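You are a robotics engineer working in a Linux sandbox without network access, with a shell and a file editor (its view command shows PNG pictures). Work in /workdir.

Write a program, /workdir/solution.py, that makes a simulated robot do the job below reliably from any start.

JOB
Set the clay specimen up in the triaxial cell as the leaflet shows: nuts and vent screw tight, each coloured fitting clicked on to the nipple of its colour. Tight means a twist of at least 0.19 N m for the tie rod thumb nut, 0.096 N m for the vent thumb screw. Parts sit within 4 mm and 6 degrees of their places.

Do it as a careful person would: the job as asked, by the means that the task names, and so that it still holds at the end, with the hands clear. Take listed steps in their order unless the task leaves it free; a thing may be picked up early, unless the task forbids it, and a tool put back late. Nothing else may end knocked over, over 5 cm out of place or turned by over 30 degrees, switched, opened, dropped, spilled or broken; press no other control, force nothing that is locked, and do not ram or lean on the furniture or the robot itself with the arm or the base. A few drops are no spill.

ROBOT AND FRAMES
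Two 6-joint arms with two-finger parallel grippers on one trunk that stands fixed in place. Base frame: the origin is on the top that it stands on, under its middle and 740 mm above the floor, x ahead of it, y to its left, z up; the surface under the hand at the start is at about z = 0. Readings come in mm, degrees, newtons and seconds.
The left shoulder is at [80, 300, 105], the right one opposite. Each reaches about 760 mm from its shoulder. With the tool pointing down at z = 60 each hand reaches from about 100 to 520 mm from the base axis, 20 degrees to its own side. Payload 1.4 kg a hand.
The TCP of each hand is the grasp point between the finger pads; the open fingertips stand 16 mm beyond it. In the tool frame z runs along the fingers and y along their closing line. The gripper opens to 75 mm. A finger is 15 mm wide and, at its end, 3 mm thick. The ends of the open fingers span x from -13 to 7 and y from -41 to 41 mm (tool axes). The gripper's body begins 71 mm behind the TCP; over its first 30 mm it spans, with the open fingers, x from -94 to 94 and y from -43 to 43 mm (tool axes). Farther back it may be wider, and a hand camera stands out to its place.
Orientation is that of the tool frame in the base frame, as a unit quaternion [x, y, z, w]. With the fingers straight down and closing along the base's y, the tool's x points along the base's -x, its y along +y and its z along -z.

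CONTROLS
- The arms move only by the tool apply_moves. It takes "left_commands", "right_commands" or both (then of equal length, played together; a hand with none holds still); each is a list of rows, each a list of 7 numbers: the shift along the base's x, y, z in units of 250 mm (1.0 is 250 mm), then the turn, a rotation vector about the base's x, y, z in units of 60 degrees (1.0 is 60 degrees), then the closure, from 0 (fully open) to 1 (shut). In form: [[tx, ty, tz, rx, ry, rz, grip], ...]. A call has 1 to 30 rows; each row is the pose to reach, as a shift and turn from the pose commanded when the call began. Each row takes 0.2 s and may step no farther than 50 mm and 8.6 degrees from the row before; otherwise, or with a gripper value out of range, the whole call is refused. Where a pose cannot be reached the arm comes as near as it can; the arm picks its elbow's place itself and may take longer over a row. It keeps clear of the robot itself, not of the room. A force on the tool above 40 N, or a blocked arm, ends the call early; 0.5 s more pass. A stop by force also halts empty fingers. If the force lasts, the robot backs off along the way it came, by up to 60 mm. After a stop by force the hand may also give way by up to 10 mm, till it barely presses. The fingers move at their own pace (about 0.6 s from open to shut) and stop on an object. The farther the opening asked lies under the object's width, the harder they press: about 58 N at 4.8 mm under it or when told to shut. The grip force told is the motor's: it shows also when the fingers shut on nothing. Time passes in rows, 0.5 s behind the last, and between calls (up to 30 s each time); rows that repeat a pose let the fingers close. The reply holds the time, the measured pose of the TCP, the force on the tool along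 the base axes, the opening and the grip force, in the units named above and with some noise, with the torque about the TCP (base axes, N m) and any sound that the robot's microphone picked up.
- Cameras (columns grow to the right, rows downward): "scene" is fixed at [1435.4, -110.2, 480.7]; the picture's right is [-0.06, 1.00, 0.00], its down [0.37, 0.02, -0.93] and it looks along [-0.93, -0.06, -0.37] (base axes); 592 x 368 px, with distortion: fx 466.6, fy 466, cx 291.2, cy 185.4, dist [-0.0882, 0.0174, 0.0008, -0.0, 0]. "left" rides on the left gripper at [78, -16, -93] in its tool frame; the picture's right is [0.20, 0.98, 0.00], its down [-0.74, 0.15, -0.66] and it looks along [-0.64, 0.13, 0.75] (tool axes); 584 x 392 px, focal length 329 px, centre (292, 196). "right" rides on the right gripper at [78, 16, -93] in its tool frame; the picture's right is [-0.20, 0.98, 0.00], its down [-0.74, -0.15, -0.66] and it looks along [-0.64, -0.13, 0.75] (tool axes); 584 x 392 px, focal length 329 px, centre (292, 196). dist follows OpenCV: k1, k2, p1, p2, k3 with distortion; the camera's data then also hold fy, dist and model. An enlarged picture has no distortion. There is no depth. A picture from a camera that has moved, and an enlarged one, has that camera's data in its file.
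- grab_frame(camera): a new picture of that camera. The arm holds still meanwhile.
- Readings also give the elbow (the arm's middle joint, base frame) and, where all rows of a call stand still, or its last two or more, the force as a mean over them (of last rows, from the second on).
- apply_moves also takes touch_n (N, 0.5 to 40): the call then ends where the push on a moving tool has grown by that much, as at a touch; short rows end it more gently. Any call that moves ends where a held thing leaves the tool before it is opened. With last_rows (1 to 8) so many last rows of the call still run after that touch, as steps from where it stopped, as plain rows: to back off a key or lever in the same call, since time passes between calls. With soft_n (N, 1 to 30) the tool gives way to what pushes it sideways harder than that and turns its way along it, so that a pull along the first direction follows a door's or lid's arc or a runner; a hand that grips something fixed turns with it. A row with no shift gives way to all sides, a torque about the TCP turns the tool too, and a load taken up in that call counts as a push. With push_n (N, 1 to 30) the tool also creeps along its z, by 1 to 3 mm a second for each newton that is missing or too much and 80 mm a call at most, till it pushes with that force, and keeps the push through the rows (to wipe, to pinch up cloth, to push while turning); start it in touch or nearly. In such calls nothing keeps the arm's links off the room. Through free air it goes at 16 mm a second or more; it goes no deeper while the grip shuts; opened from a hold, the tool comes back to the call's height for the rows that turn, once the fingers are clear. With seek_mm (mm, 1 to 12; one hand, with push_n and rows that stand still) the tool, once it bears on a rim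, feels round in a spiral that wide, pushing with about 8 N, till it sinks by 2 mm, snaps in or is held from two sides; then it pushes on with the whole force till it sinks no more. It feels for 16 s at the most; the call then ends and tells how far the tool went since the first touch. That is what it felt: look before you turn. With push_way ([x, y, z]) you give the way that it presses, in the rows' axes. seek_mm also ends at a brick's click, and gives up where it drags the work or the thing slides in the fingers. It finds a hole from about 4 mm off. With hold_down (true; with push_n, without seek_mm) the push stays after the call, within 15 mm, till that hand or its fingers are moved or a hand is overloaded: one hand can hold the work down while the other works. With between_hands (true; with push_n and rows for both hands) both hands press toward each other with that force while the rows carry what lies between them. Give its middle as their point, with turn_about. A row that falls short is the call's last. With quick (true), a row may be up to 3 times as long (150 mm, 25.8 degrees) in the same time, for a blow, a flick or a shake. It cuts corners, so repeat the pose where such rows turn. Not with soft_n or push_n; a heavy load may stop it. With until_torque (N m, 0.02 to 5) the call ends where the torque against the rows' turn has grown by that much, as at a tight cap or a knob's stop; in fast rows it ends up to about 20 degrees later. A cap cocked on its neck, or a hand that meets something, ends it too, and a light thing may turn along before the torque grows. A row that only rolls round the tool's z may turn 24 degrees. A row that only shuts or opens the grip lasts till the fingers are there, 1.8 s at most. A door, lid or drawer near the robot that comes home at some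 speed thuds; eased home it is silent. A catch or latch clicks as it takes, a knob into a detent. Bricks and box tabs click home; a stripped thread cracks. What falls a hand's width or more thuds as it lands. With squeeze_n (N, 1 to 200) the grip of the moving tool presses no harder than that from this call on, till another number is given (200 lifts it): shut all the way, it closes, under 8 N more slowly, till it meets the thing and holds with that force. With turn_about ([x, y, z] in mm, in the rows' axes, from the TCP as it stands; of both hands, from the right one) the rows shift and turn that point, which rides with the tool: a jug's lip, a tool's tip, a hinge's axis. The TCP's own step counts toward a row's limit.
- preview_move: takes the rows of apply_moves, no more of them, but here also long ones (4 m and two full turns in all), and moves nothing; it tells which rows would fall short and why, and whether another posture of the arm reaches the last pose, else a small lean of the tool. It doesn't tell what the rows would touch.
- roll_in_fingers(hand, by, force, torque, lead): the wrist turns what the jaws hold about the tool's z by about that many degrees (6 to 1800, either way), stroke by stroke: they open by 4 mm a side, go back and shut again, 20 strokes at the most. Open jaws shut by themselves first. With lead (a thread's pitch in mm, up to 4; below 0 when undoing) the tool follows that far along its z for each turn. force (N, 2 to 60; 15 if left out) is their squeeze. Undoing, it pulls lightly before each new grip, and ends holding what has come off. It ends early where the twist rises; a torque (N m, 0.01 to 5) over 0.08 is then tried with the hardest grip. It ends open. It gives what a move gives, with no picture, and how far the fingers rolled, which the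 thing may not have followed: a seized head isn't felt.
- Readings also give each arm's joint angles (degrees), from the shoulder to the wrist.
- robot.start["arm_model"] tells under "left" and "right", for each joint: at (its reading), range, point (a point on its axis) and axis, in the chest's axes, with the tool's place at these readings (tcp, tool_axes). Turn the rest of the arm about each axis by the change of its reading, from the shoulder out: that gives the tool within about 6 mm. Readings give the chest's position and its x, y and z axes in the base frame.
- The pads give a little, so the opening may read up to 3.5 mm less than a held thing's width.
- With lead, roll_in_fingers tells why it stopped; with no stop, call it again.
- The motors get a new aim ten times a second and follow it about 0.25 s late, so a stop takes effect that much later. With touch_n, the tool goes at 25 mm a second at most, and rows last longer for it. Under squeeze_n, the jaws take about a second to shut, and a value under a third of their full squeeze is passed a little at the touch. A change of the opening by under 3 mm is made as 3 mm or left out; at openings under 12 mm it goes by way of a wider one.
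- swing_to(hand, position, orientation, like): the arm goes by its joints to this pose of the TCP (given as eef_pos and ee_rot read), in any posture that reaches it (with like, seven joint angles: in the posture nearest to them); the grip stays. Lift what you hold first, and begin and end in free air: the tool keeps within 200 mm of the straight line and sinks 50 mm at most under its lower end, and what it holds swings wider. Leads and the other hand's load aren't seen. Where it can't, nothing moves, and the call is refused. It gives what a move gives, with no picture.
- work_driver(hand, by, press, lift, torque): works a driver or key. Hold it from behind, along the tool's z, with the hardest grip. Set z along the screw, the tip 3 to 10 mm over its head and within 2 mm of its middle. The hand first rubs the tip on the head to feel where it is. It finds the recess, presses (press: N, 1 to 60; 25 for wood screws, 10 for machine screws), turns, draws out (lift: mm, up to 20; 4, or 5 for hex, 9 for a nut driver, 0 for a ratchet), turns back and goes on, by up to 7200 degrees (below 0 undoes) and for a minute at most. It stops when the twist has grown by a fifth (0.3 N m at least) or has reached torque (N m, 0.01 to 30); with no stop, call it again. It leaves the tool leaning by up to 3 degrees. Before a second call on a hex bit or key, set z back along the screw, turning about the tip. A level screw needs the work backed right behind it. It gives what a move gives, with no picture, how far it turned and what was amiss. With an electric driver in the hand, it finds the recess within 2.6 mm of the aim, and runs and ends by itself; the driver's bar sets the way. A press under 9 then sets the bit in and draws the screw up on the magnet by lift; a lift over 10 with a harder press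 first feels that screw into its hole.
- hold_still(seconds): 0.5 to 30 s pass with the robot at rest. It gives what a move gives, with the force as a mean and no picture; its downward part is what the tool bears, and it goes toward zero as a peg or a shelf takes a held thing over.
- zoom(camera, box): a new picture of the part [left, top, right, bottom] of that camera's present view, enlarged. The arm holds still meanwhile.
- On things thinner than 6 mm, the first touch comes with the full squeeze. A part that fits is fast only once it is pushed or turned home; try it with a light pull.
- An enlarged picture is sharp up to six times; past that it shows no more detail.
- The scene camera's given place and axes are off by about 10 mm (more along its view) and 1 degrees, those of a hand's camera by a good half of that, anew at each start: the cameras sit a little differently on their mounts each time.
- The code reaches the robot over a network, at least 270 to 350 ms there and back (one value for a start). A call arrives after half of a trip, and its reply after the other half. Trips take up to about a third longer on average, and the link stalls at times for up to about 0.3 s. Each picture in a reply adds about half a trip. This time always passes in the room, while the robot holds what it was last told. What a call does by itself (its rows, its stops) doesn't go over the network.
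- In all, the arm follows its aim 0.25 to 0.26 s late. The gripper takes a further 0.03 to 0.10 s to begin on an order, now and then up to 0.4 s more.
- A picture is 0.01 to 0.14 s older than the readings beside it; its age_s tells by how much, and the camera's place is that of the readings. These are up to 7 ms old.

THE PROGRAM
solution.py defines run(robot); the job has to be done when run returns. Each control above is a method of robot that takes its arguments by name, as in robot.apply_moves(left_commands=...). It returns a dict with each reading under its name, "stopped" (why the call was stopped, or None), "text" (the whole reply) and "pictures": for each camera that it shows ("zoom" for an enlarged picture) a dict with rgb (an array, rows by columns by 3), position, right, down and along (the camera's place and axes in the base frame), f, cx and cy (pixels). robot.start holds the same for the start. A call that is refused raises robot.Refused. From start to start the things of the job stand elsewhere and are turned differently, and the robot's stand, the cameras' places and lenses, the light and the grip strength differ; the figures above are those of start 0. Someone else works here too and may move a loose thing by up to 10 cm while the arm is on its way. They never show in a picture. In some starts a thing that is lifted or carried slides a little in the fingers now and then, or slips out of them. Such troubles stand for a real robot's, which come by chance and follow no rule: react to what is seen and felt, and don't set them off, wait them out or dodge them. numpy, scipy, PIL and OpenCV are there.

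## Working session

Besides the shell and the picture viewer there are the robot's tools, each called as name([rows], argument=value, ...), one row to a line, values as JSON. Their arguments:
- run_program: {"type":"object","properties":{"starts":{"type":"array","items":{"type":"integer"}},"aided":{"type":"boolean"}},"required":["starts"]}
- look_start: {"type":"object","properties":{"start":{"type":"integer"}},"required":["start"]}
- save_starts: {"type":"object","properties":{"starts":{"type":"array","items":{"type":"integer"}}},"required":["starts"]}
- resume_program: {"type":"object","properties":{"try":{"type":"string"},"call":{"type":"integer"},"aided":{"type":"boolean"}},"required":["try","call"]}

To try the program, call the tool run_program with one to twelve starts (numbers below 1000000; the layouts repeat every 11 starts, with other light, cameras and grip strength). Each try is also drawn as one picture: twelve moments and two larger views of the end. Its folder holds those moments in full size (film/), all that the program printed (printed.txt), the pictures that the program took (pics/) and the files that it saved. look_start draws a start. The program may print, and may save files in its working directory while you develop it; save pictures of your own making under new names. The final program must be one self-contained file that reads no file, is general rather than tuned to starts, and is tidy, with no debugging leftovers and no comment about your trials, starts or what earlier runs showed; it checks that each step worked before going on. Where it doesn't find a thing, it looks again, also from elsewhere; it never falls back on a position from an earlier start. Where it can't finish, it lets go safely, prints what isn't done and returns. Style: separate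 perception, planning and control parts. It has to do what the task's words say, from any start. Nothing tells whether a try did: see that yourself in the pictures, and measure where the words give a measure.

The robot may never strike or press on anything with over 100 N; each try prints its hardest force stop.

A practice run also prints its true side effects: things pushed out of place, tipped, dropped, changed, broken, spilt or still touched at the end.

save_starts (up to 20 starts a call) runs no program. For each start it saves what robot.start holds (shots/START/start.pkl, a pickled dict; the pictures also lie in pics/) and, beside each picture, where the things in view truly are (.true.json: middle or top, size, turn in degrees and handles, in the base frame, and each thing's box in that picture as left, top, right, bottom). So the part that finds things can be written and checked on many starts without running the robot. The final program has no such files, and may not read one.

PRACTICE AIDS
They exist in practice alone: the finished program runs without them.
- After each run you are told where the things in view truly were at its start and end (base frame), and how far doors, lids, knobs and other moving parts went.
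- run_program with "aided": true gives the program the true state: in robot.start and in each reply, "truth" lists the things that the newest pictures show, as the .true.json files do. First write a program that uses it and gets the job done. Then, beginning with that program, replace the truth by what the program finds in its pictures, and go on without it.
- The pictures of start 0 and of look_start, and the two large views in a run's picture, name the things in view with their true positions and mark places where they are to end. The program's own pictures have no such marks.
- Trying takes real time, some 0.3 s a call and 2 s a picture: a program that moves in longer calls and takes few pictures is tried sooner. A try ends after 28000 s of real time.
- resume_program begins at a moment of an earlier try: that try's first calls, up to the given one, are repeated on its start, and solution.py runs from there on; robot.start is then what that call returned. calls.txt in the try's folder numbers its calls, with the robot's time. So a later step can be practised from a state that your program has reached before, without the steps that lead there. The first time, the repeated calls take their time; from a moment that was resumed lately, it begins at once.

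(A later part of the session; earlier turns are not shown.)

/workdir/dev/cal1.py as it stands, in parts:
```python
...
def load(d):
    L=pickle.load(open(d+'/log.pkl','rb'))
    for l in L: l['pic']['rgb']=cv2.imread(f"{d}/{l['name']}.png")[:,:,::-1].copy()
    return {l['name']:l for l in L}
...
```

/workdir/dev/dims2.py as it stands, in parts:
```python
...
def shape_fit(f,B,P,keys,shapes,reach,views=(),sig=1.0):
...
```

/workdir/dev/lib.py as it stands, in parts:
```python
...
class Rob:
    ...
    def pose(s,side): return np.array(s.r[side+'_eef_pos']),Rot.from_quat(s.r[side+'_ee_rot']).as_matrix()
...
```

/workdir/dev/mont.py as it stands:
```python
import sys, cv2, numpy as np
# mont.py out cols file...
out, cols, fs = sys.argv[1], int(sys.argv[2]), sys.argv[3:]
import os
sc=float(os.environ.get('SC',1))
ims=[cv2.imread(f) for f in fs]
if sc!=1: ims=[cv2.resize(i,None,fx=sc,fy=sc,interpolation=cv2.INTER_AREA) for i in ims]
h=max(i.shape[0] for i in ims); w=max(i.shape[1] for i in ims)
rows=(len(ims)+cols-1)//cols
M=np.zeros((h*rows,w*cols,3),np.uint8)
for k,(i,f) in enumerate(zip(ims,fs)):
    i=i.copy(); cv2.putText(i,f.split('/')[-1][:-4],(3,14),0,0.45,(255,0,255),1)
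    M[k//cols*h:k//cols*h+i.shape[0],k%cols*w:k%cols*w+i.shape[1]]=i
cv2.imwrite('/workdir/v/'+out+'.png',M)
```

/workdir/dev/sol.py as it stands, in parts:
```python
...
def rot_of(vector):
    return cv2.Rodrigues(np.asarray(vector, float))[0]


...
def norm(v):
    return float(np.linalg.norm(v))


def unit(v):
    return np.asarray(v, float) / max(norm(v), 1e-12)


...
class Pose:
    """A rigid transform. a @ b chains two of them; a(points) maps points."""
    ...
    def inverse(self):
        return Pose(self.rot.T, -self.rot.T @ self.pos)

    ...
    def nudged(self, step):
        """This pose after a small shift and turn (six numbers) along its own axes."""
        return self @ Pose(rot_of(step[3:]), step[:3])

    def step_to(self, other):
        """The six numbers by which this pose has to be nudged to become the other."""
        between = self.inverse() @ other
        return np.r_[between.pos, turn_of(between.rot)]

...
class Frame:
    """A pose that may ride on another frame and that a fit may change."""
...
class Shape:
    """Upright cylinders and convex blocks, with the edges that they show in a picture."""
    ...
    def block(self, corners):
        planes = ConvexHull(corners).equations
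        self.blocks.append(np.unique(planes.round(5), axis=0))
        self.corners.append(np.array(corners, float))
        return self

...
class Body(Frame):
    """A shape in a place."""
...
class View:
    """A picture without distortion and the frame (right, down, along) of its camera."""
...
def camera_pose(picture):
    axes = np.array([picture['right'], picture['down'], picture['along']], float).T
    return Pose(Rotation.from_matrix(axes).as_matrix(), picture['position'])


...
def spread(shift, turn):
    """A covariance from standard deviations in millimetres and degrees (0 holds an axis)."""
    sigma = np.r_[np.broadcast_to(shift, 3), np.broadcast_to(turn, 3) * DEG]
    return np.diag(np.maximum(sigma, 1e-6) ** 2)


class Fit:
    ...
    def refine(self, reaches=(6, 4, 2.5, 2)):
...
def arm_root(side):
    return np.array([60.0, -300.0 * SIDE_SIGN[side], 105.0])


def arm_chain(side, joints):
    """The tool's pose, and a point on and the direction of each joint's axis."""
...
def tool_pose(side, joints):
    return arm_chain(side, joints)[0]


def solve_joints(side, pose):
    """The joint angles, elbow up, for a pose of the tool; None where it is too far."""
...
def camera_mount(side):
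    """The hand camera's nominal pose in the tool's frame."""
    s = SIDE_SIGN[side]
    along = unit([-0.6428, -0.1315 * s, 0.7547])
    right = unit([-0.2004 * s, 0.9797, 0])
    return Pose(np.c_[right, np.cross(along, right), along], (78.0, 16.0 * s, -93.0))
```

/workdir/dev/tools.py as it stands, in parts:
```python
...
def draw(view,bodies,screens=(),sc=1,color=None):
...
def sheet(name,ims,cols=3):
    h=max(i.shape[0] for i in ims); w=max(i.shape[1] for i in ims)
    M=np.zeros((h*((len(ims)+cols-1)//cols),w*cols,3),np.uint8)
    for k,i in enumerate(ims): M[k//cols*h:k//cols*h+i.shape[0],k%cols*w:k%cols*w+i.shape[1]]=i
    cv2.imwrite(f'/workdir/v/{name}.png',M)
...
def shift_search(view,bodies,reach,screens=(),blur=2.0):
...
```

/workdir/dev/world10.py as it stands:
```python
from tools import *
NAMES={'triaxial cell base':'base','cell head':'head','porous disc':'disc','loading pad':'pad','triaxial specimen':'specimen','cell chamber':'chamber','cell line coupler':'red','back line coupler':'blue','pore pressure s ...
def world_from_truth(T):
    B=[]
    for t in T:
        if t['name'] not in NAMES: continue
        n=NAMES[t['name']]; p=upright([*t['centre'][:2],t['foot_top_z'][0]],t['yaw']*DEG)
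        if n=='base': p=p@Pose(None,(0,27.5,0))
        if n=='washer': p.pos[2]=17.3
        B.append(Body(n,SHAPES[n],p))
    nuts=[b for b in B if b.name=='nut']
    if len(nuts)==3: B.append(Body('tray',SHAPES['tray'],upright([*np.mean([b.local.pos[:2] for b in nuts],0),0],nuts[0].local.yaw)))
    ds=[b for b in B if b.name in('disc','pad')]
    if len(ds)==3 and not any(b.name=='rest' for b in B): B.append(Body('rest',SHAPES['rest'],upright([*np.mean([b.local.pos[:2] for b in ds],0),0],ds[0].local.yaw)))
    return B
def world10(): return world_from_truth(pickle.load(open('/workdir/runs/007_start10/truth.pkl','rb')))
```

```bash
cd /workdir/dev; export OMP_NUM_THREADS=1; cat > cal2.py <<'E'
from cal1 import *
def torques(side,q):
    T,P,A=arm_chain(side,q)
    ms=[(1.2,(P[1]+P[2])/2,1),(0.9,(P[2]+P[3])/2,2),(0.45,(P[3]+P[4])/2+np.cross(A[3],P[4]-P[3])*-0.3,3),(0.4,T([-44,0,-160]),4),(0.6,T([-44,0,-85]),5)]
    t=np.zeros(6)
    for m,c,k in ms:
        for j in range(k+1): t[j]+=np.cross(c-P[j],[0,0,-9.81e-3*m])@A[j]
    return t
def model(side,q,x,feat,dq=None):
    t=torques(side,q); k=0; d=x[6:12].copy(); k=12; W=Pose()
    for f in feat:
        if f=='flex': d+=x[k:k+6]*t
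        if f=='play': d+=x[k:k+6]*np.tanh(t/0.1)
        if f=='gain': d+=x[k:k+6]*(q-[30,0,90,60,90,0])/60
        if f=='dir': d+=x[k:k+6]*np.tanh(dq/2)
        if f=='sin': d+=x[k:k+6]*np.sin(2*q*DEG)
        if f=='cos': d+=x[k:k+6]*np.cos(2*q*DEG)
        if f=='root': W=Pose(rot_of(x[k+3:k+6]*DEG*.3),x[k:k+3]*2)
        k+=6
    return W@tool_pose(side,q+d)@camera_mount(side).nudged(x[:6]*[3,3,3,.3*DEG,.3*DEG,.3*DEG])
from scipy.optimize import least_squares
def fit(D,side,feat,show=False):
    def res(x,raw=False):
        out=[]
        for d in D:
            e=Pose(*d['true']).step_to(model(side,d['qq'],x,feat,d['dq']))
            out.append(e/[1,1,1,DEG,DEG,DEG] if raw else d['W']@e)
        return np.array(out) if raw else np.r_[np.concatenate(out),x/3]
    r=least_squares(res,np.zeros(12+6*len(feat)),loss='soft_l1')
    e=res(r.x,True)
    print(side,feat,'cost %.0f'%r.cost,'med',np.median(np.abs(e),0)*1.48)
    if show:
        print(r.x.reshape(-1,6))
    return r.x,e
def prep(st,side,minsup=.85):
    A=[d for d in pickle.load(open(f'cal{st}.pkl','rb')) if d['side']==side]; prev=A[0]['q']
    for d in A:
        d['dq']=d['q']-prev; prev=d['q']
        d['qq']=solve_joints(side,Pose(*d['read'])@camera_mount(side).inverse())
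        d['W']=np.linalg.cholesky(np.linalg.inv(d['cov']+spread(.4,.1))).T
    return [d for d in A if d['sup'][0]>minsup]
if __name__=='__main__':
  for st in (10,21):
    for side in('left','right'):
        D=prep(st,side); print(st,len(D))
        for feat in ([],['flex'],['flex','play'],['flex','dir'],['flex','gain'],['flex','root'],['flex','play','dir','gain']):
            fit(D,side,feat,len(feat)==4)
E
time python3 cal2.py
```

```text
10 38
left [] cost 295 med [0.89 1.08 1.42 0.31 0.13 0.13]
left ['flex'] cost 252 med [0.71 1.02 0.8  0.18 0.13 0.14]
left ['flex', 'play'] cost 249 med [0.8  1.03 0.77 0.18 0.14 0.14]
left ['flex', 'dir'] cost 245 med [0.68 1.01 0.74 0.19 0.13 0.14]
left ['flex', 'gain'] cost 241 med [0.7  1.01 0.74 0.16 0.18 0.15]
left ['flex', 'root'] cost 88 med [0.56 0.38 0.41 0.06 0.12 0.07]
left ['flex', 'play', 'dir', 'gain'] cost 226 med [0.71 1.12 0.64 0.15 0.1  0.16]
[[ 1.42 -1.54 -2.02 -0.05 -0.1   0.49]
 [-0.14  0.78 -1.5   0.53  0.17 -3.34]
 [-0.   -0.23  0.51  0.7  -1.26 -0.  ]
 [ 0.    0.78 -1.5  -0.17  0.14  0.  ]
 [-0.1  -0.01 -0.05 -0.03 -0.01  0.  ]
 [-0.1   1.69  0.22  0.43  0.34 -0.36]]
10 34
right [] cost 1020 med [4.22 2.86 6.72 0.31 0.24 0.51]
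right ['flex'] cost 884 med [3.9  2.05 5.09 0.29 0.19 0.42]
right ['flex', 'play'] cost 874 med [3.73 2.06 5.1  0.24 0.17 0.4 ]
right ['flex', 'dir'] cost 861 med [3.43 2.12 5.38 0.21 0.13 0.36]
right ['flex', 'gain'] cost 866 med [4.   2.07 5.14 0.28 0.21 0.41]
right ['flex', 'root'] cost 100 med [0.43 0.46 0.17 0.09 0.16 0.15]
right ['flex', 'play', 'dir', 'gain'] cost 830 med [3.37 1.94 4.38 0.24 0.14 0.32]
[[  0.96   2.25  -4.95  -1.62  -3.3   -1.6 ]
 [  3.53  -9.28   9.97  -8.45   2.85   2.63]
 [  0.     1.77  -3.1    1.25   4.26   0.  ]
 [  0.    -1.59   9.97   0.63   0.45   0.  ]
 [ -0.05   0.08   0.13  -0.06   0.16  -0.09]
 [  0.04 -11.18   0.93   0.11   1.65  -0.05]]
21 40
left [] cost 326 med [1.05 1.13 1.59 0.3  0.12 0.14]
left ['flex'] cost 283 med [0.81 1.08 1.17 0.2  0.14 0.14]
left ['flex', 'play'] cost 277 med [0.99 1.06 1.1  0.19 0.17 0.18]
left ['flex', 'dir'] cost 271 med [0.84 1.06 0.84 0.18 0.14 0.17]
left ['flex', 'gain'] cost 260 med [0.8  1.04 0.86 0.19 0.17 0.16]
left ['flex', 'root'] cost 92 med [0.62 0.45 0.45 0.05 0.13 0.05]
left ['flex', 'play', 'dir', 'gain'] cost 241 med [0.96 1.03 0.71 0.19 0.09 0.14]
[[ 0.96 -0.39 -1.26  1.07 -0.73 -0.04]
 [-0.13  0.8  -1.76  0.27  0.17 -2.81]
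 [ 0.   -0.25  0.65  0.8  -5.43 -0.  ]
 [ 0.    0.8  -1.76 -0.15  0.21 -0.  ]
 [-0.11 -0.01 -0.06 -0.05 -0.05 -0.  ]
 [-0.13  1.88  0.17  0.6  -1.54 -0.43]]
21 34
right [] cost 1084 med [6.15 2.81 4.58 0.18 0.26 0.52]
right ['flex'] cost 946 med [4.64 2.04 3.89 0.26 0.21 0.49]
right ['flex', 'play'] cost 933 med [4.63 1.97 3.69 0.28 0.21 0.35]
right ['flex', 'dir'] cost 921 med [4.63 1.68 4.8  0.23 0.14 0.48]
right ['flex', 'gain'] cost 936 med [4.9  1.81 3.64 0.29 0.24 0.47]
right ['flex', 'root'] cost 135 med [0.36 0.49 0.47 0.09 0.16 0.18]
right ['flex', 'play', 'dir', 'gain'] cost 898 med [4.91 1.55 3.82 0.32 0.14 0.43]
[[-0.95  1.25  0.28  0.4  -2.84 -0.7 ]
 [ 3.37 -3.45  7.66 -8.19  2.78  2.96]
 [-0.    0.91 -2.3   1.33 -0.52 -0.  ]
 [ 0.   -3.56  7.66  1.4   0.41  0.  ]
 [-0.07  0.2   0.1  -0.14  0.08 -0.04]
 [ 0.13 -5.07  0.42 -0.23 -0.12 -0.14]]
real	4m49.645s
user	4m47.064s
sys	0m0.060s
```

```bash
cd /workdir/dev; export OMP_NUM_THREADS=1; cat > cal3.py <<'E'
from cal2 import *
def cols(side,q,t,dq,f):
    if f=='off': return np.ones(6)
    if f=='flex': return t
    if f=='play': return np.tanh(t/0.1)
    if f=='gain': return (q-[30,0,90,60,90,0])/60
    if f=='dir': return np.tanh(dq/2)
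    if f=='sin': return np.sin(2*q*DEG)
    if f=='cos': return np.cos(2*q*DEG)
def pred(side,d,x,feat):
    q=d['qq']; C=[cols(side,q,d['t'],d['dq'],f) for f in feat]
    dq=sum(c*x[12+6*i:18+6*i] for i,c in enumerate(C))
    T,P,A=arm_chain(side,q+dq); r=arm_root(side)*[1,1,0]
    W=Pose(None,r)@Pose(rot_of(x[9:12]*DEG),x[6:9])@Pose(None,-r)
    cam=T@camera_mount(side).nudged(x[:6]*[1,1,1,DEG,DEG,DEG])
    Jq=np.vstack([cam.rot.T@np.cross(A,cam.pos-P).T,cam.rot.T@A.T])*DEG
    Jr=np.block([[cam.rot.T,cam.rot.T@np.cross(np.eye(3),cam.pos-r).T*DEG],[np.zeros((3,3)),cam.rot.T*DEG]])
    return W@cam,np.hstack([np.diag([1,1,1,DEG,DEG,DEG]),Jr]+[Jq*c for c in C])
SIG=dict(off=3,flex=.5,play=.3,gain=.5,dir=.3,sin=.3,cos=.3)
def fit2(D,side,feat,show=False):
    s=np.r_[[5]*3,[.6]*3,[10]*3,[2]*3,np.repeat([SIG[f] for f in feat],6)]; x=np.zeros(len(s))
    for it in range(8):
        H=np.diag(1/s**2); g=-x/s**2; E=[]; c=0
        for d in D:
            p,J=pred(side,d,x,feat); e=p.step_to(Pose(*d['true'])); E.append(e/[1,1,1,DEG,DEG,DEG])
            J=d['W']@J; e=d['W']@e; w=1/(1+e@e/20) if it>1 else 1; c+=20*np.log(1+e@e/20)
            H+=w*J.T@J; g+=w*J.T@e
        x+=np.linalg.solve(H,g)
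    print(side,feat,'cost %.0f'%c,np.median(np.abs(E),0)*1.48)
    if show: print(np.c_[x.reshape(-1,6),np.sqrt(np.diag(np.linalg.inv(H))).reshape(-1,6)])
    return x,np.array(E)
def prep2(st,side,minsup=.85):
    D=prep(st,side,minsup)
    for d in D:
        d['t']=torques(side,d['qq']); d['W']=np.linalg.cholesky(np.linalg.inv(d['cov']+spread(.25,.06))).T
    return D
if __name__=='__main__':
  for st in (10,21):
    for side in('left','right'):
        D=prep2(st,side); print(st,len(D))
        for feat in (['off'],['off','flex'],['off','flex','play'],['off','flex','dir'],['off','flex','gain'],['off','flex','sin','cos']):
            fit2(D,side,feat,feat[-1]=='dir')
E
time python3 cal3.py
```

```text
10 38
left ['off'] cost 482 [0.56 0.4  0.61 0.08 0.12 0.06]
left ['off', 'flex'] cost 381 [0.69 0.4  0.41 0.07 0.12 0.07]
left ['off', 'flex', 'play'] cost 368 [0.7  0.35 0.39 0.05 0.11 0.09]
left ['off', 'flex', 'dir'] cost 242 [0.42 0.34 0.31 0.06 0.07 0.04]
[[ 3.84 -2.54 -7.13 -0.36  0.14  0.15  1.29  0.32  0.21  0.04  0.38  0.43]
 [ 7.61 -0.11 -2.97  0.17 -0.94  0.02  0.21  0.2   0.42  0.03  0.04  1.66]
 [-0.05  0.02 -0.09  0.97 -0.52 -3.05  1.66  0.06  0.24  0.09  0.03  0.57]
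 [ 0.    0.05  0.1   0.27  0.54 -0.    0.5   0.01  0.04  0.06  0.17  0.5 ]
 [-0.14 -0.03 -0.01 -0.01 -0.04 -0.03  0.01  0.01  0.01  0.01  0.01  0.01]]
left ['off', 'flex', 'gain'] cost 369 [0.62 0.39 0.42 0.06 0.09 0.08]
left ['off', 'flex', 'sin', 'cos'] cost 358 [0.68 0.43 0.43 0.06 0.11 0.07]
10 34
right ['off'] cost 562 [0.4  0.43 0.29 0.15 0.21 0.14]
right ['off', 'flex'] cost 459 [0.41 0.49 0.22 0.08 0.16 0.13]
right ['off', 'flex', 'play'] cost 447 [0.4  0.5  0.19 0.09 0.18 0.13]
right ['off', 'flex', 'dir'] cost 372 [0.36 0.47 0.43 0.11 0.11 0.12]
[[ -3.5   -4.36  -5.34   0.48  -0.05   0.11   1.29   0.33   0.24   0.04   0.37   0.43]
 [-22.68   4.     1.78   0.09  -0.65   0.18   0.25   0.21   0.56   0.04   0.05   1.66]
 [  0.41  -0.01  -0.84  -5.86   2.25   0.45   1.66   0.07   0.38   0.12   0.04   0.57]
 [  0.     0.05   0.18   0.26   1.33  -0.     0.5    0.01   0.06   0.07   0.19   0.5 ]
 [ -0.11   0.03   0.01  -0.03  -0.02  -0.01   0.01   0.01   0.01   0.02   0.02   0.02]]
right ['off', 'flex', 'gain'] cost 444 [0.41 0.44 0.16 0.08 0.13 0.12]
right ['off', 'flex', 'sin', 'cos'] cost 395 [0.46 0.44 0.28 0.1  0.14 0.15]
21 40
left ['off'] cost 521 [0.55 0.52 0.6  0.09 0.12 0.07]
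left ['off', 'flex'] cost 411 [0.69 0.47 0.6  0.06 0.13 0.06]
left ['off', 'flex', 'play'] cost 392 [0.68 0.37 0.53 0.05 0.14 0.07]
left ['off', 'flex', 'dir'] cost 257 [0.4  0.46 0.36 0.05 0.06 0.05]
[[ 2.46  0.74 -4.63 -0.04 -0.02  0.02  1.25  0.31  0.2   0.04  0.37  0.43]
 [ 7.37 -0.35 -3.37  0.14 -0.96  0.03  0.2   0.19  0.42  0.03  0.04  1.66]
 [-0.07  0.06 -0.14  0.99 -0.55 -2.53  1.66  0.06  0.24  0.09  0.03  0.57]
 [ 0.    0.04  0.1   0.32  0.76 -0.    0.5   0.01  0.04  0.06  0.17  0.5 ]
 [-0.14 -0.03 -0.01 -0.01 -0.03 -0.03  0.01  0.01  0.01  0.01  0.01  0.01]]
left ['off', 'flex', 'gain'] cost 389 [0.61 0.4  0.56 0.06 0.12 0.08]
left ['off', 'flex', 'sin', 'cos'] cost 382 [0.69 0.44 0.52 0.05 0.12 0.07]
21 34
right ['off'] cost 635 [0.35 0.52 0.48 0.14 0.13 0.18]
right ['off', 'flex'] cost 512 [0.37 0.51 0.45 0.09 0.16 0.17]
right ['off', 'flex', 'play'] cost 492 [0.38 0.48 0.46 0.06 0.15 0.18]
right ['off', 'flex', 'dir'] cost 414 [0.29 0.61 0.32 0.08 0.09 0.14]
[[ -8.61  -3.5   10.41   0.84   0.01   0.41   1.19   0.37   0.25   0.04   0.37   0.44]
 [-23.4    4.45   1.15   0.13  -0.71   0.17   0.26   0.23   0.62   0.04   0.05   1.66]
 [  0.37   0.01  -0.8   -5.81   2.21   0.76   1.66   0.07   0.37   0.12   0.04   0.57]
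 [  0.     0.05   0.17   0.26   1.45   0.     0.5    0.01   0.06   0.08   0.19   0.5 ]
 [ -0.12   0.02  -0.01  -0.03  -0.04  -0.01   0.01   0.02   0.01   0.02   0.02   0.02]]
right ['off', 'flex', 'gain'] cost 499 [0.33 0.44 0.48 0.09 0.18 0.16]
right ['off', 'flex', 'sin', 'cos'] cost 449 [0.35 0.45 0.44 0.06 0.17 0.12]
real	0m2.652s
user	0m2.474s
sys	0m0.075s
```

```bash
cd /workdir
cd runs/009_start10; python3 ../../dev/mont.py a 3 fleft0z.png fleft5z.png fleft9z.png fleft0.png fleft5.png fleft9.png fright0z.png fright0.png fright9.png
```

```text
(no output)
```

View /workdir/v/a.png

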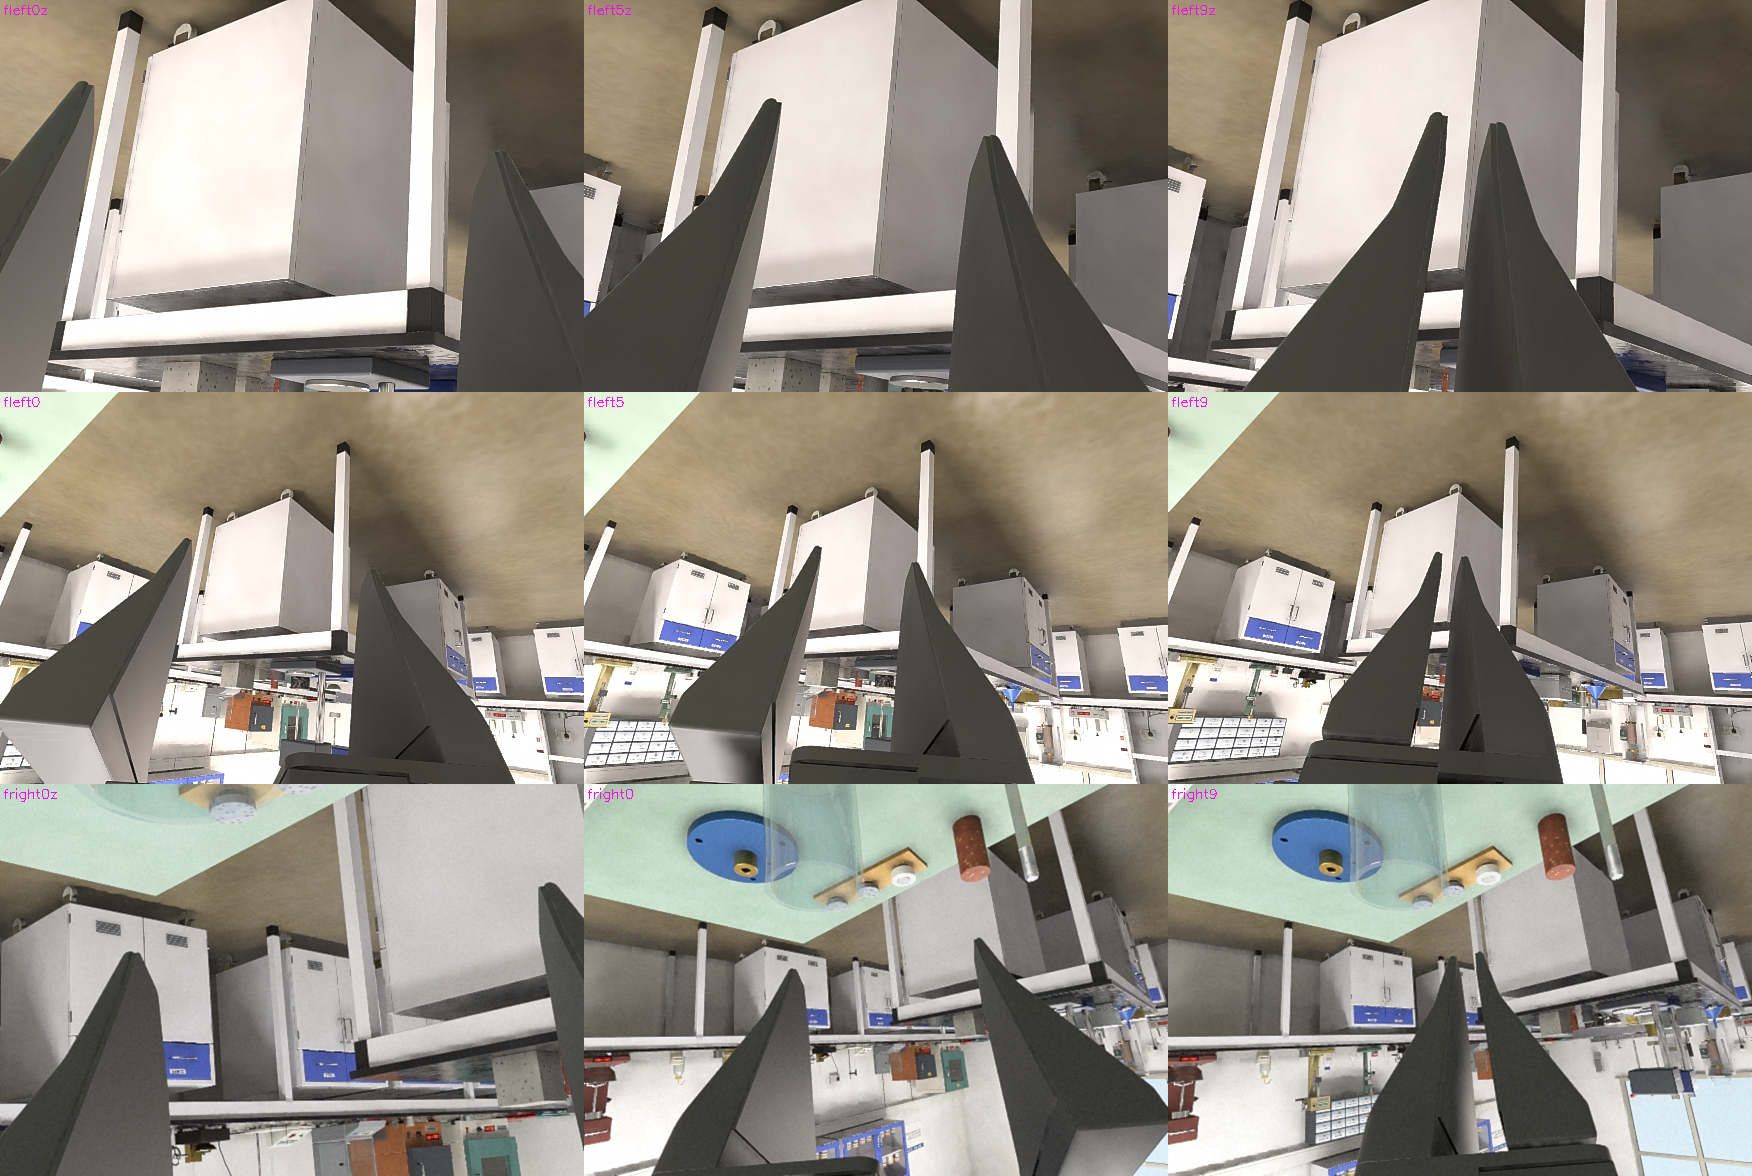

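```bash
cd /workdir/dev; export OMP_NUM_THREADS=1; cat > fing0.py <<'E'
from cal1 import *
def onplane(side,px,y,f=329,c=(291.5,195.5)):
    m=camera_mount(side); r=m.rot@np.r_[(np.array(px)-c)/f,1]; return m.pos+r*(y-m.pos[1])/r[1]
for n,px,y in [('A-',(191,149),-37.5),('A+',(372,178),37.5),('B+',(362,197),37.5),('B-',(190,165),-37.5),('C+',(352,360),37.5),('C-',(150,385),-37.5),('D-',(95,335),-37.5),('D+',(440,360),37.5)]:
    print(n,onplane('left',px,y))
ims=[]
for s in range(11):
    d=pickle.load(open(f'../shots/{s}/start.pkl','rb'))
    ims.append(np.hstack([d['pictures'][c]['rgb'][120:220,150:430,::-1] for c in('left','right')]))
sheet('a',ims,3)
E
python3 fing0.py; cd ../runs/009_start10; python3 ../../dev/mont.py b 3 sleft0.png sleft5.png sleft10.png sleft15.png sright5.png sright15.png
```

```text
A- [  9.86 -37.5    3.32]
A+ [-3.67 37.5  23.32]
B+ [-16.33  37.5   24.55]
B- [  3.99 -37.5    1.89]
C+ [-56.78  37.5  -34.06]
C- [-44.46 -37.5  -53.05]
D- [ 18.61 -37.5  -66.7 ]
D+ [  2.03  37.5  -57.85]
```

View /workdir/v/a.png

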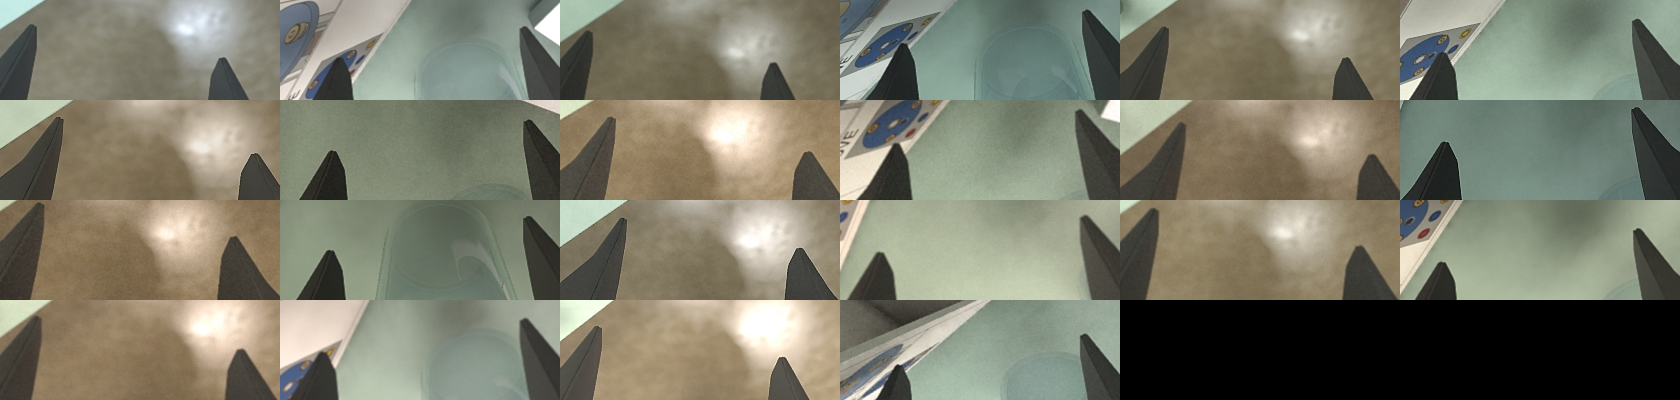

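View /workdir/v/b.png

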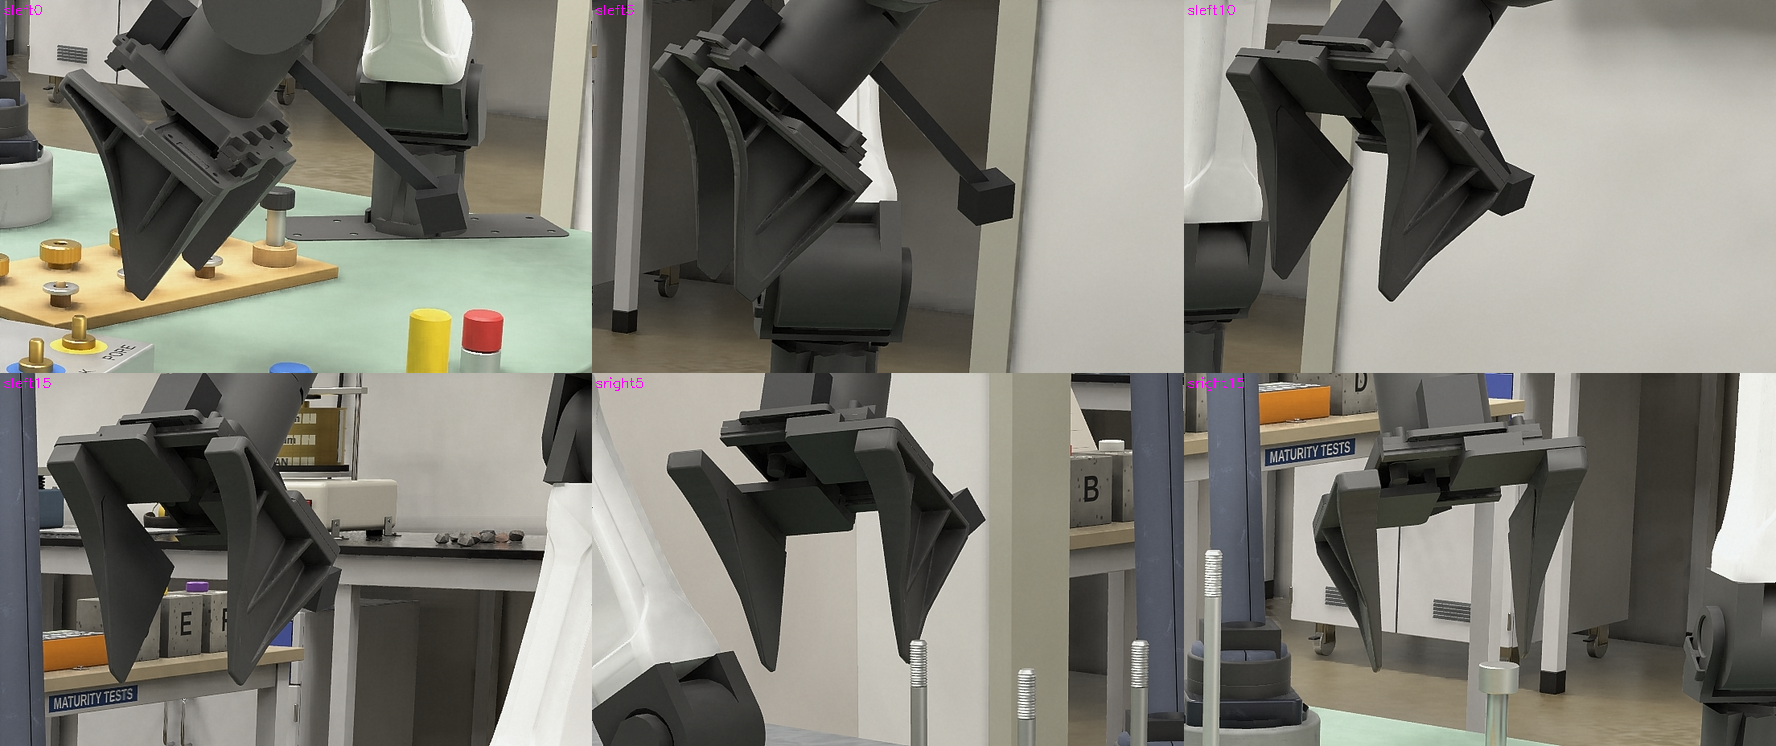

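```bash
cd /workdir/dev; export OMP_NUM_THREADS=1; cat > fing1.py <<'E'
from cal3 import *
from dims2 import shape_fit
P=dict(ax=6,az=8,bx=-6,bz=8,ay=0,by=0,t=3,dx=15,dy=0,cx=-45,cy=0,ky=6,kz=-10,kx=8,ey=22,ex=14,c2y=9,c2x=-45)
def verts(P):
    return dict(A=(P['ax'],P['ay'],P['az']),B=(P['bx'],P['by'],P['bz']),A2=(P['ax'],P['t'],P['az']),B2=(P['bx'],P['t'],P['bz']),D=(P['dx'],P['dy'],-50),C=(P['cx'],P['cy'],-35),C2=(P['c2x'],P['c2y'],-35),K=(P['kx'],P['ky'],P['kz']),E=(P['ex'],P['ey'],-45))
def shapes(P):
    S={}
    for k,n in((1,'f+'),(-1,'f-')):
        V={a:np.array(v,float)*[1,k,1] for a,v in verts(P).items()}
        s=Shape(); s.block([V[a] for a in('A','B','A2','B2','D','C','C2','K')]); s.block([V[a] for a in('K','E','D','C','C2')])
        for a,b in(('A','D'),('B','C'),('A','B'),('A2','K'),('K','E'),('A','A2'),('B2','C2')):
            d=unit(V[b]-V[a]); m=1.5 if norm(V[b]-V[a])>8 else .7; s.lines.append((V[a]+m*d,V[b]-m*d))
        S[n]=s
    return S
S=shapes(P); sights=[]; free={}; Ball=[]
def pair(w,parent):
    B=[Body('f+',S['f+'],Pose(None,(0,w/2,0)),parent),Body('f-',S['f-'],Pose(None,(0,-w/2,0)),parent)]; Ball.extend(B); return B
def init(v,B):
    s,sc=shift_search(v,B,25,blur=1.5)
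    v.frame.local=v.frame.local.nudged([-s[0]*130/v.focal,-s[1]*130/v.focal,0,0,0,0])
    Fit([(v,B)],{v.frame:spread(5,.1)}).refine((10,8,6,4,3))
cams={}
for s in range(11):
    d=pickle.load(open(f'../shots/{s}/start.pkl','rb'))
    for side in('left','right'):
        fr=Frame(camera_mount(side)); v=View(d['pictures'][side],fr); B=pair(75,None); init(v,B); sights.append((v,B)); cams[s,side]=fr
SV=[]
for st in(10,21):
    L=load(f'/workdir/runs/009_start{st}')
    sc=Frame(camera_pose(L['s_full']['pic'])); v=View(L['s_full']['pic'],sc); W=world10()
    s,_=shift_search(v,W,60); sc.local=sc.local.nudged([0,0,0,s[1]/v.focal,-s[0]/v.focal,0]); Fit([(v,W)],{sc:spread(15,3)}).refine((8,6,4,3,2,2))
    for side in('left','right'):
        if st==21:
            fr=Frame(camera_mount(side)); init(View(L[f'f{side}0']['pic'],fr),pair(75,None)); cams[st,side]=fr
        fr=cams[st,side]
        for g in '059':
            for z in('','z'):
                l=L[f'f{side}{g}{z}']; sights.append((View(l['pic'],fr),pair(l['r'][side+'_gripper_width'],None)))
        D=prep2(st,side,0); feat=['off','flex','dir']; x,_=fit2([d for d in D if d['sup'][0]>.85],side,feat)
        for i in range(0,45,5):
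            cam=pred(side,D[i],x,feat)[0]; hand=Frame(cam@fr.local.inverse()); B=pair(75,hand)
            SV.append((View(L[f's{side}{i}']['pic'],sc),B)); free[hand]=spread(2,.4)
class Anch(Fit): pass
for (s,side),fr in cams.items(): free[fr]=spread(5,.5)
f=Fit(sights+SV,free)
for i,fr in enumerate(f.frames):
    for (s,side),c in cams.items():
        if c is fr: f.priors[i]=camera_mount(side)
for r in (8,6,6,5,4,4,3,3,2,2): sd=shape_fit(f,Ball,P,list(P),shapes,r,sig=2)
print({k:(round(float(P[k]),2),round(float(sd[k]),2)) for k in P})
for (s,side),fr in cams.items(): print(s,side,camera_mount(side).step_to(fr.local)/[1,1,1,DEG,DEG,DEG])
sheet('a',[draw(v,B) for v,B in [sights[i] for i in(0,23,25,27,29,33)]+[SV[i] for i in(0,1,3)]])
pickle.dump([(v.rgb,v.focal,v.centre,v.frame.pose.rot,v.frame.pose.pos,B[0].parent.pose.rot,B[0].parent.pose.pos) for v,B in SV],open('gripviews.pkl','wb'))
E
time python3 fing1.py
```

```text
left ['off', 'flex', 'dir'] cost 242 [0.42 0.34 0.31 0.06 0.07 0.04]
right ['off', 'flex', 'dir'] cost 372 [0.36 0.47 0.43 0.11 0.11 0.12]
left ['off', 'flex', 'dir'] cost 257 [0.4  0.46 0.36 0.05 0.06 0.05]
right ['off', 'flex', 'dir'] cost 414 [0.29 0.61 0.32 0.08 0.09 0.14]
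{'ax': (5.98, 0.35), 'az': (9.33, 0.31), 'bx': (-6.3, 0.35), 'bz': (8.75, 0.31), 'ay': (0.11, 0.01), 'by': (-0.05, 0.01), 't': (2.86, 0.02), 'dx': (15.25, 0.35), 'dy': (-0.53, 0.02), 'cx': (-44.85, 0.46), 'cy': (0.7, 0.02), 'ky': (6.53, 0.03), 'kz': (-11.14, 0.32), 'kx': (6.51, 0.35), 'ey': (18.03, 0.12), 'ex': (17.31, 0.36), 'c2y': (9.41, 0.07), 'c2x': (-43.03, 0.45)}
0 left [-2.86 12.16 -6.47  4.26  3.26  0.69]
0 right [ 6.38 -1.18 10.61 -1.41 -1.48  0.03]
1 left [ 4.15  5.   -9.79  0.56  1.37 -0.42]
1 right [-10.    22.8  -12.49   3.58   1.9   -0.72]
2 left [-4.26  9.92 -0.17  3.09  3.79 -0.13]
2 right [-1.53 -3.79 -1.28 -2.48  0.96 -1.02]
3 left [-7.85  8.44 -0.8   0.78  0.54 -1.19]
3 right [-2.64  0.65 -4.04 -1.46  0.03 -0.34]
4 left [ 0.81  0.05 -2.01 -1.84 -1.75 -0.37]
4 right [-2.8  13.01 -0.13  1.35 -0.67  0.9 ]
5 left [-5.76  9.02 -5.56  1.14 -0.47 -0.34]
5 right [-2.11 -2.17 -1.96 -3.44  1.38  0.7 ]
6 left [ 5.2   6.51 -4.59 -1.58 -1.47 -0.52]
6 right [ 3.32 10.47 -1.42  2.54 -2.22 -0.56]
7 left [-9.2   9.34 -5.38 -0.83  0.59 -0.17]
7 right [ 5.86  7.89  3.63  1.86 -2.29 -0.38]
8 left [-6.26 12.22  4.09  2.78  3.26  0.34]
8 right [-0.87 -3.46 -2.53 -1.38  0.87 -0.18]
9 left [-4.53  8.57  3.04  0.98  1.93  0.2 ]
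9 right [-1.41 -1.16  0.54 -2.07  0.61 -0.11]
10 left [  7.78   5.68 -10.11  -0.86  -1.62  -0.21]
10 right [-1.59 -3.39 -4.85 -0.62 -0.06  1.15]
21 left [-0.87  9.39 -9.8   1.92  1.37  0.33]
21 right [-7.67  3.88  4.76  2.22 -0.36  0.08]
real	0m15.235s
user	0m14.531s
sys	0m0.555s
```

View /workdir/v/a.png

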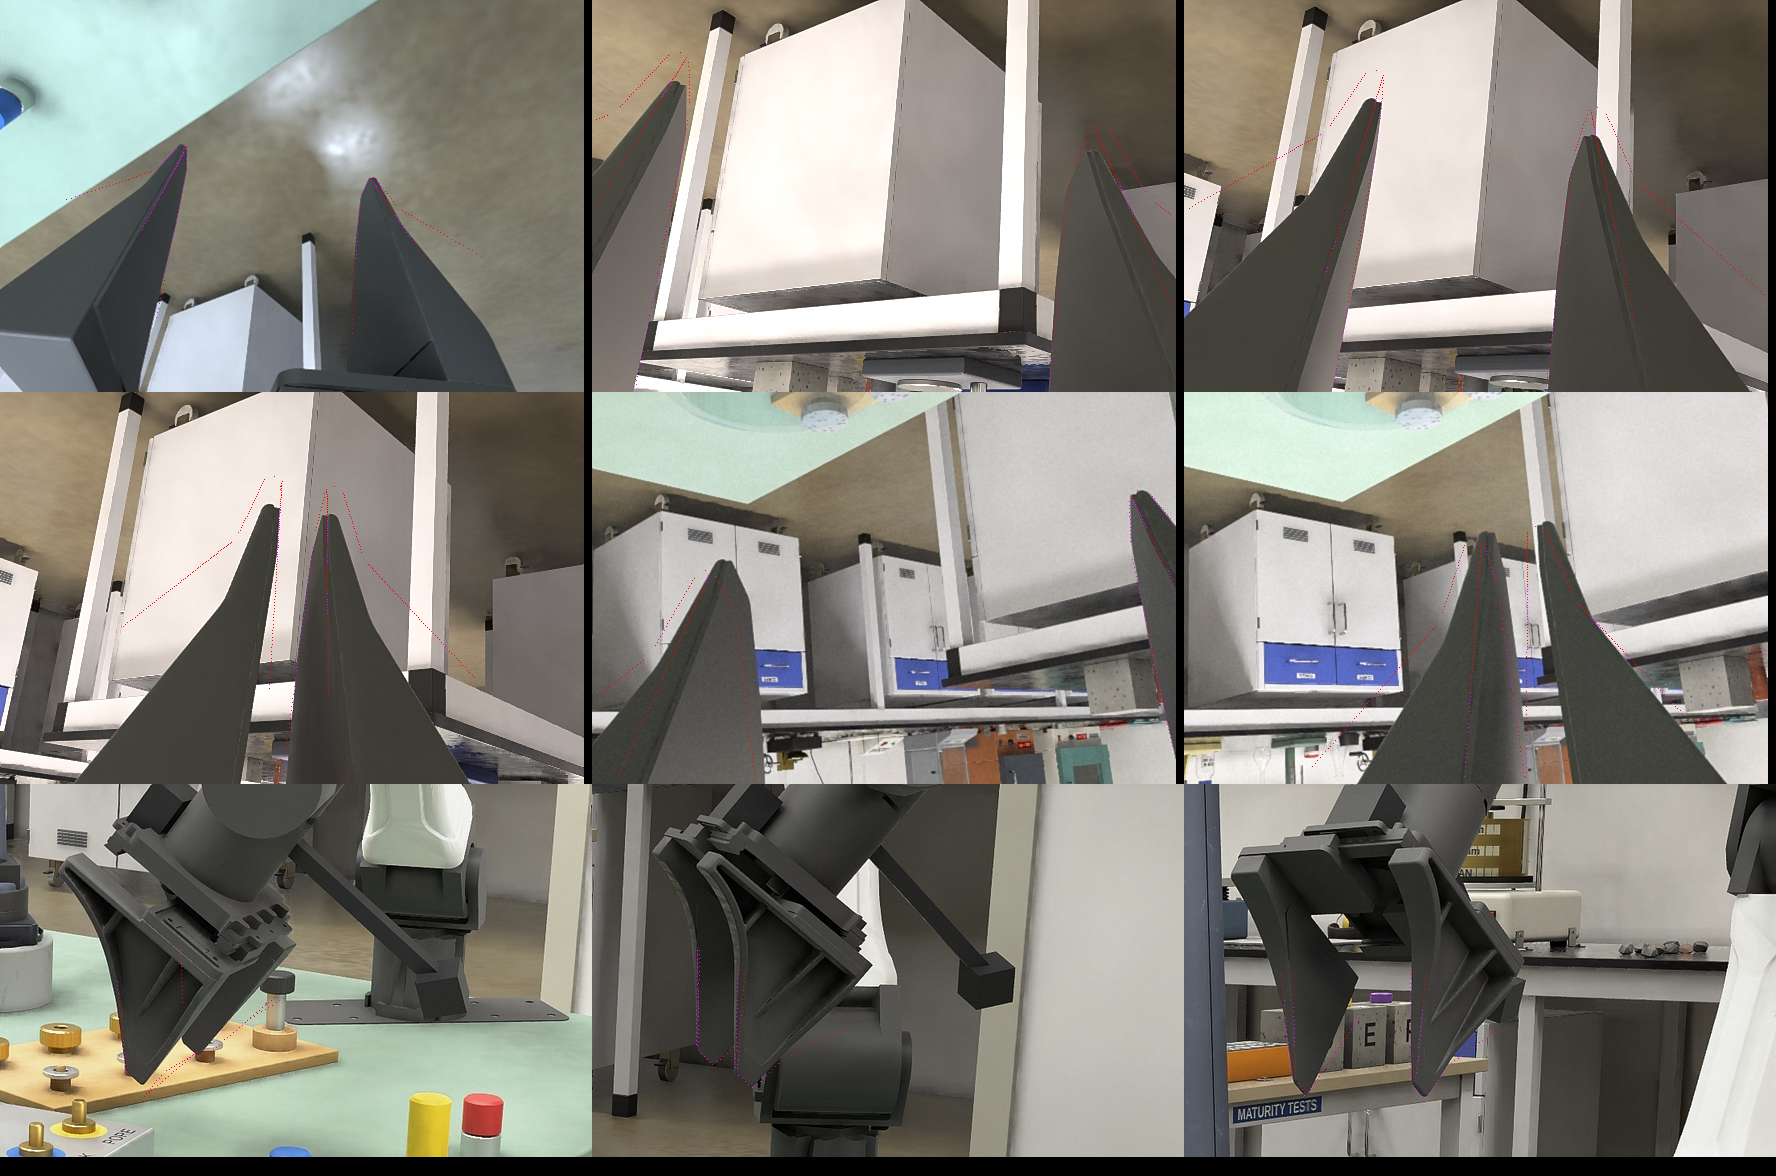

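```bash
cd /workdir/dev; export OMP_NUM_THREADS=1; cat > fing2.py <<'E'
from cal3 import *
L=load('/workdir/runs/009_start10')
obs=[('0z',-1,'A',93,86),('0z',-1,'A2',80,83),('0z',1,'A',496,152),('0z',1,'A2',506,154),('0z',1,'B',476,190),('0z',-1,'B',94,122),
('5z',-1,'A',197,102),('5z',-1,'A2',183,101),('5z',-1,'K',132,198),('5z',1,'A',401,136),('5z',1,'A2',413,138),('5z',1,'B',386,175),('5z',1,'K',461,241),
('9z',-1,'A',279,116),('9z',-1,'A2',263,115),('9z',-1,'K',224,208),('9z',1,'A',322,124),('9z',1,'A2',338,126),('9z',1,'B',312,165),('9z',1,'K',370,238),
('5',-1,'E',99,298),('9',-1,'E',169,296),('0',-1,'E',14,298),('0',1,'E',490,325),('5',1,'E',428,322),('0',-1,'D',113,302),('5',-1,'D',190,310),('0',1,'D',428,334),('5',1,'D',364,328),('9',1,'D',310,322),('0',-1,'G',92,332),('5',-1,'G',177,341),('9',-1,'G',246,345),('5',-1,'H',86,332),('9',-1,'H',157,338)]
names=sorted({o[2] for o in obs})
def res(x):
    cam=camera_mount('left').nudged(np.r_[x[:3],x[3:6]*DEG]); out=[]
    for g,k,n,u,v in obs:
        l=L['fleft'+g]; p=x[6+3*names.index(n):][:3]; w=l['r']['left_gripper_width']
        s=cam.inverse()([p[0],k*(w/2+p[1]),p[2]]); out+=[s[0]/s[2]*l['pic']['f']+l['pic']['cx']-u,s[1]/s[2]*l['pic']['f']+l['pic']['cy']-v]
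    return np.r_[out,(x[:3]-[3.84,-2.54,-7.13])/[3,.3,.3],(x[3:6]-[-.36,.14,.15])/[.05,.4,.4]]
r=least_squares(res,np.zeros(6+3*len(names)))
print(r.x[:6],np.abs(r.fun).max(),[L['fleft'+g]['r']['left_gripper_width'] for g in '059'])
for i,n in enumerate(names): print(n,r.x[6+3*i:][:3])
E
python3 fing2.py
```

```text
[ 2.49 -2.54 -7.13 -0.36  0.93  0.23] 10.519918352281366 [75.0, 38.1, 8.1]
A [ 7.29 -0.07 13.53]
A2 [ 6.3   2.69 14.84]
B [-2.4  -0.18 14.  ]
D [  4.85   4.2  -53.19]
E [  3.62  26.48 -50.55]
G [  7.93   5.09 -62.08]
H [  7.08  24.96 -61.62]
K [  6.01   7.52 -12.1 ]
```

```bash
cd /workdir/dev; export OMP_NUM_THREADS=1; python3 - <<'E'
s=open('fing1.py').read()
s=s.replace("P=dict(ax=6,az=8,bx=-6,bz=8,ay=0,by=0,t=3,dx=15,dy=0,cx=-45,cy=0,ky=6,kz=-10,kx=8,ey=22,ex=14,c2y=9,c2x=-45)","P=dict(ax=7,az=14.5,bx=-3,bz=14.5,ay=0,by=0,t=2.8,dx=6,dy=3.5,cx=-45,cy=2.5,ky=7.5,kz=-12,kx=6,ey=23.5,ex=4.5,c2y=11,c2x=-45)")
s=s.replace("Fit([(v,B)],{v.frame:spread(5,.1)}).refine((10,8,6,4,3))","Fit([(v,B)],{v.frame:spread(5,.1)}).refine((12,12,10,8,6,4,3))")
s=s.replace("free[fr]=spread(5,.5)","free[fr]=spread(5,.3)")
open('fing1.py','w').write(s)
E
time python3 fing1.py
```

```text
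left ['off', 'flex', 'dir'] cost 242 [0.42 0.34 0.31 0.06 0.07 0.04]
right ['off', 'flex', 'dir'] cost 372 [0.36 0.47 0.43 0.11 0.11 0.12]
left ['off', 'flex', 'dir'] cost 257 [0.4  0.46 0.36 0.05 0.06 0.05]
right ['off', 'flex', 'dir'] cost 414 [0.29 0.61 0.32 0.08 0.09 0.14]
{'ax': (7.98, 0.34), 'az': (12.22, 0.31), 'bx': (-4.3, 0.34), 'bz': (11.52, 0.31), 'ay': (-0.36, 0.01), 'by': (-0.24, 0.01), 't': (2.82, 0.01), 'dx': (8.52, 0.34), 'dy': (2.73, 0.02), 'cx': (-45.35, 0.44), 'cy': (1.6, 0.02), 'ky': (7.7, 0.02), 'kz': (-14.79, 0.32), 'kx': (7.94, 0.34), 'ey': (20.4, 0.13), 'ex': (7.88, 0.34), 'c2y': (12.8, 0.08), 'c2x': (-45.91, 0.45)}
0 left [ 4.76 -0.52 -5.98  0.38  0.44 -0.3 ]
0 right [ -3.28  -2.15 -10.3   -0.39  -0.29  -0.15]
1 left [ 7.92 -2.23 -9.92  0.46  0.34 -0.38]
1 right [ -5.56   4.69 -11.5   -0.26  -0.     0.4 ]
2 left [  1.1    0.3  -11.78   0.59   0.65   0.06]
2 right [ 1.18  0.98 -3.03  0.18 -0.05 -0.11]
3 left [-7.12  0.78 -0.14  0.17  0.59 -0.56]
3 right [-2.77 -0.17 -2.81 -0.38 -0.1  -0.73]
4 left [-5.1   1.11 -0.04  0.16  0.85  0.02]
4 right [ -2.82   5.99 -11.     0.31   0.05   0.38]
5 left [-6.66  0.21 -4.55  0.29  0.25  0.34]
5 right [ 2.27  5.08 -4.51 -0.01 -0.65  0.18]
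6 left [ 1.18  7.58 -2.76  0.36  0.29  0.25]
6 right [-3.62  2.05 -0.88  0.35  0.41 -0.02]
7 left [ -5.49   2.97 -14.65  -0.06   0.55   0.33]
7 right [-1.39  0.05  3.83 -0.1   0.55  0.4 ]
8 left [-0.2   2.43  4.62 -0.1   0.88 -0.31]
8 right [ 1.74 -2.03 -1.53  0.6  -0.35 -0.05]
9 left [0.05 0.84 3.27 0.01 0.37 0.59]
9 right [-0.26 -0.4   1.74 -0.21 -0.07 -0.39]
10 left [  4.24  -2.   -10.26  -0.43   0.3    0.14]
10 right [-3.98 -3.03 -9.44  0.5   0.01 -0.15]
21 left [ 1.86  0.89 -7.94 -0.14  0.43 -0.37]
21 right [-8.3  -2.65  6.4   0.73 -0.19  0.57]
real	0m15.405s
user	0m14.902s
sys	0m0.444s
```

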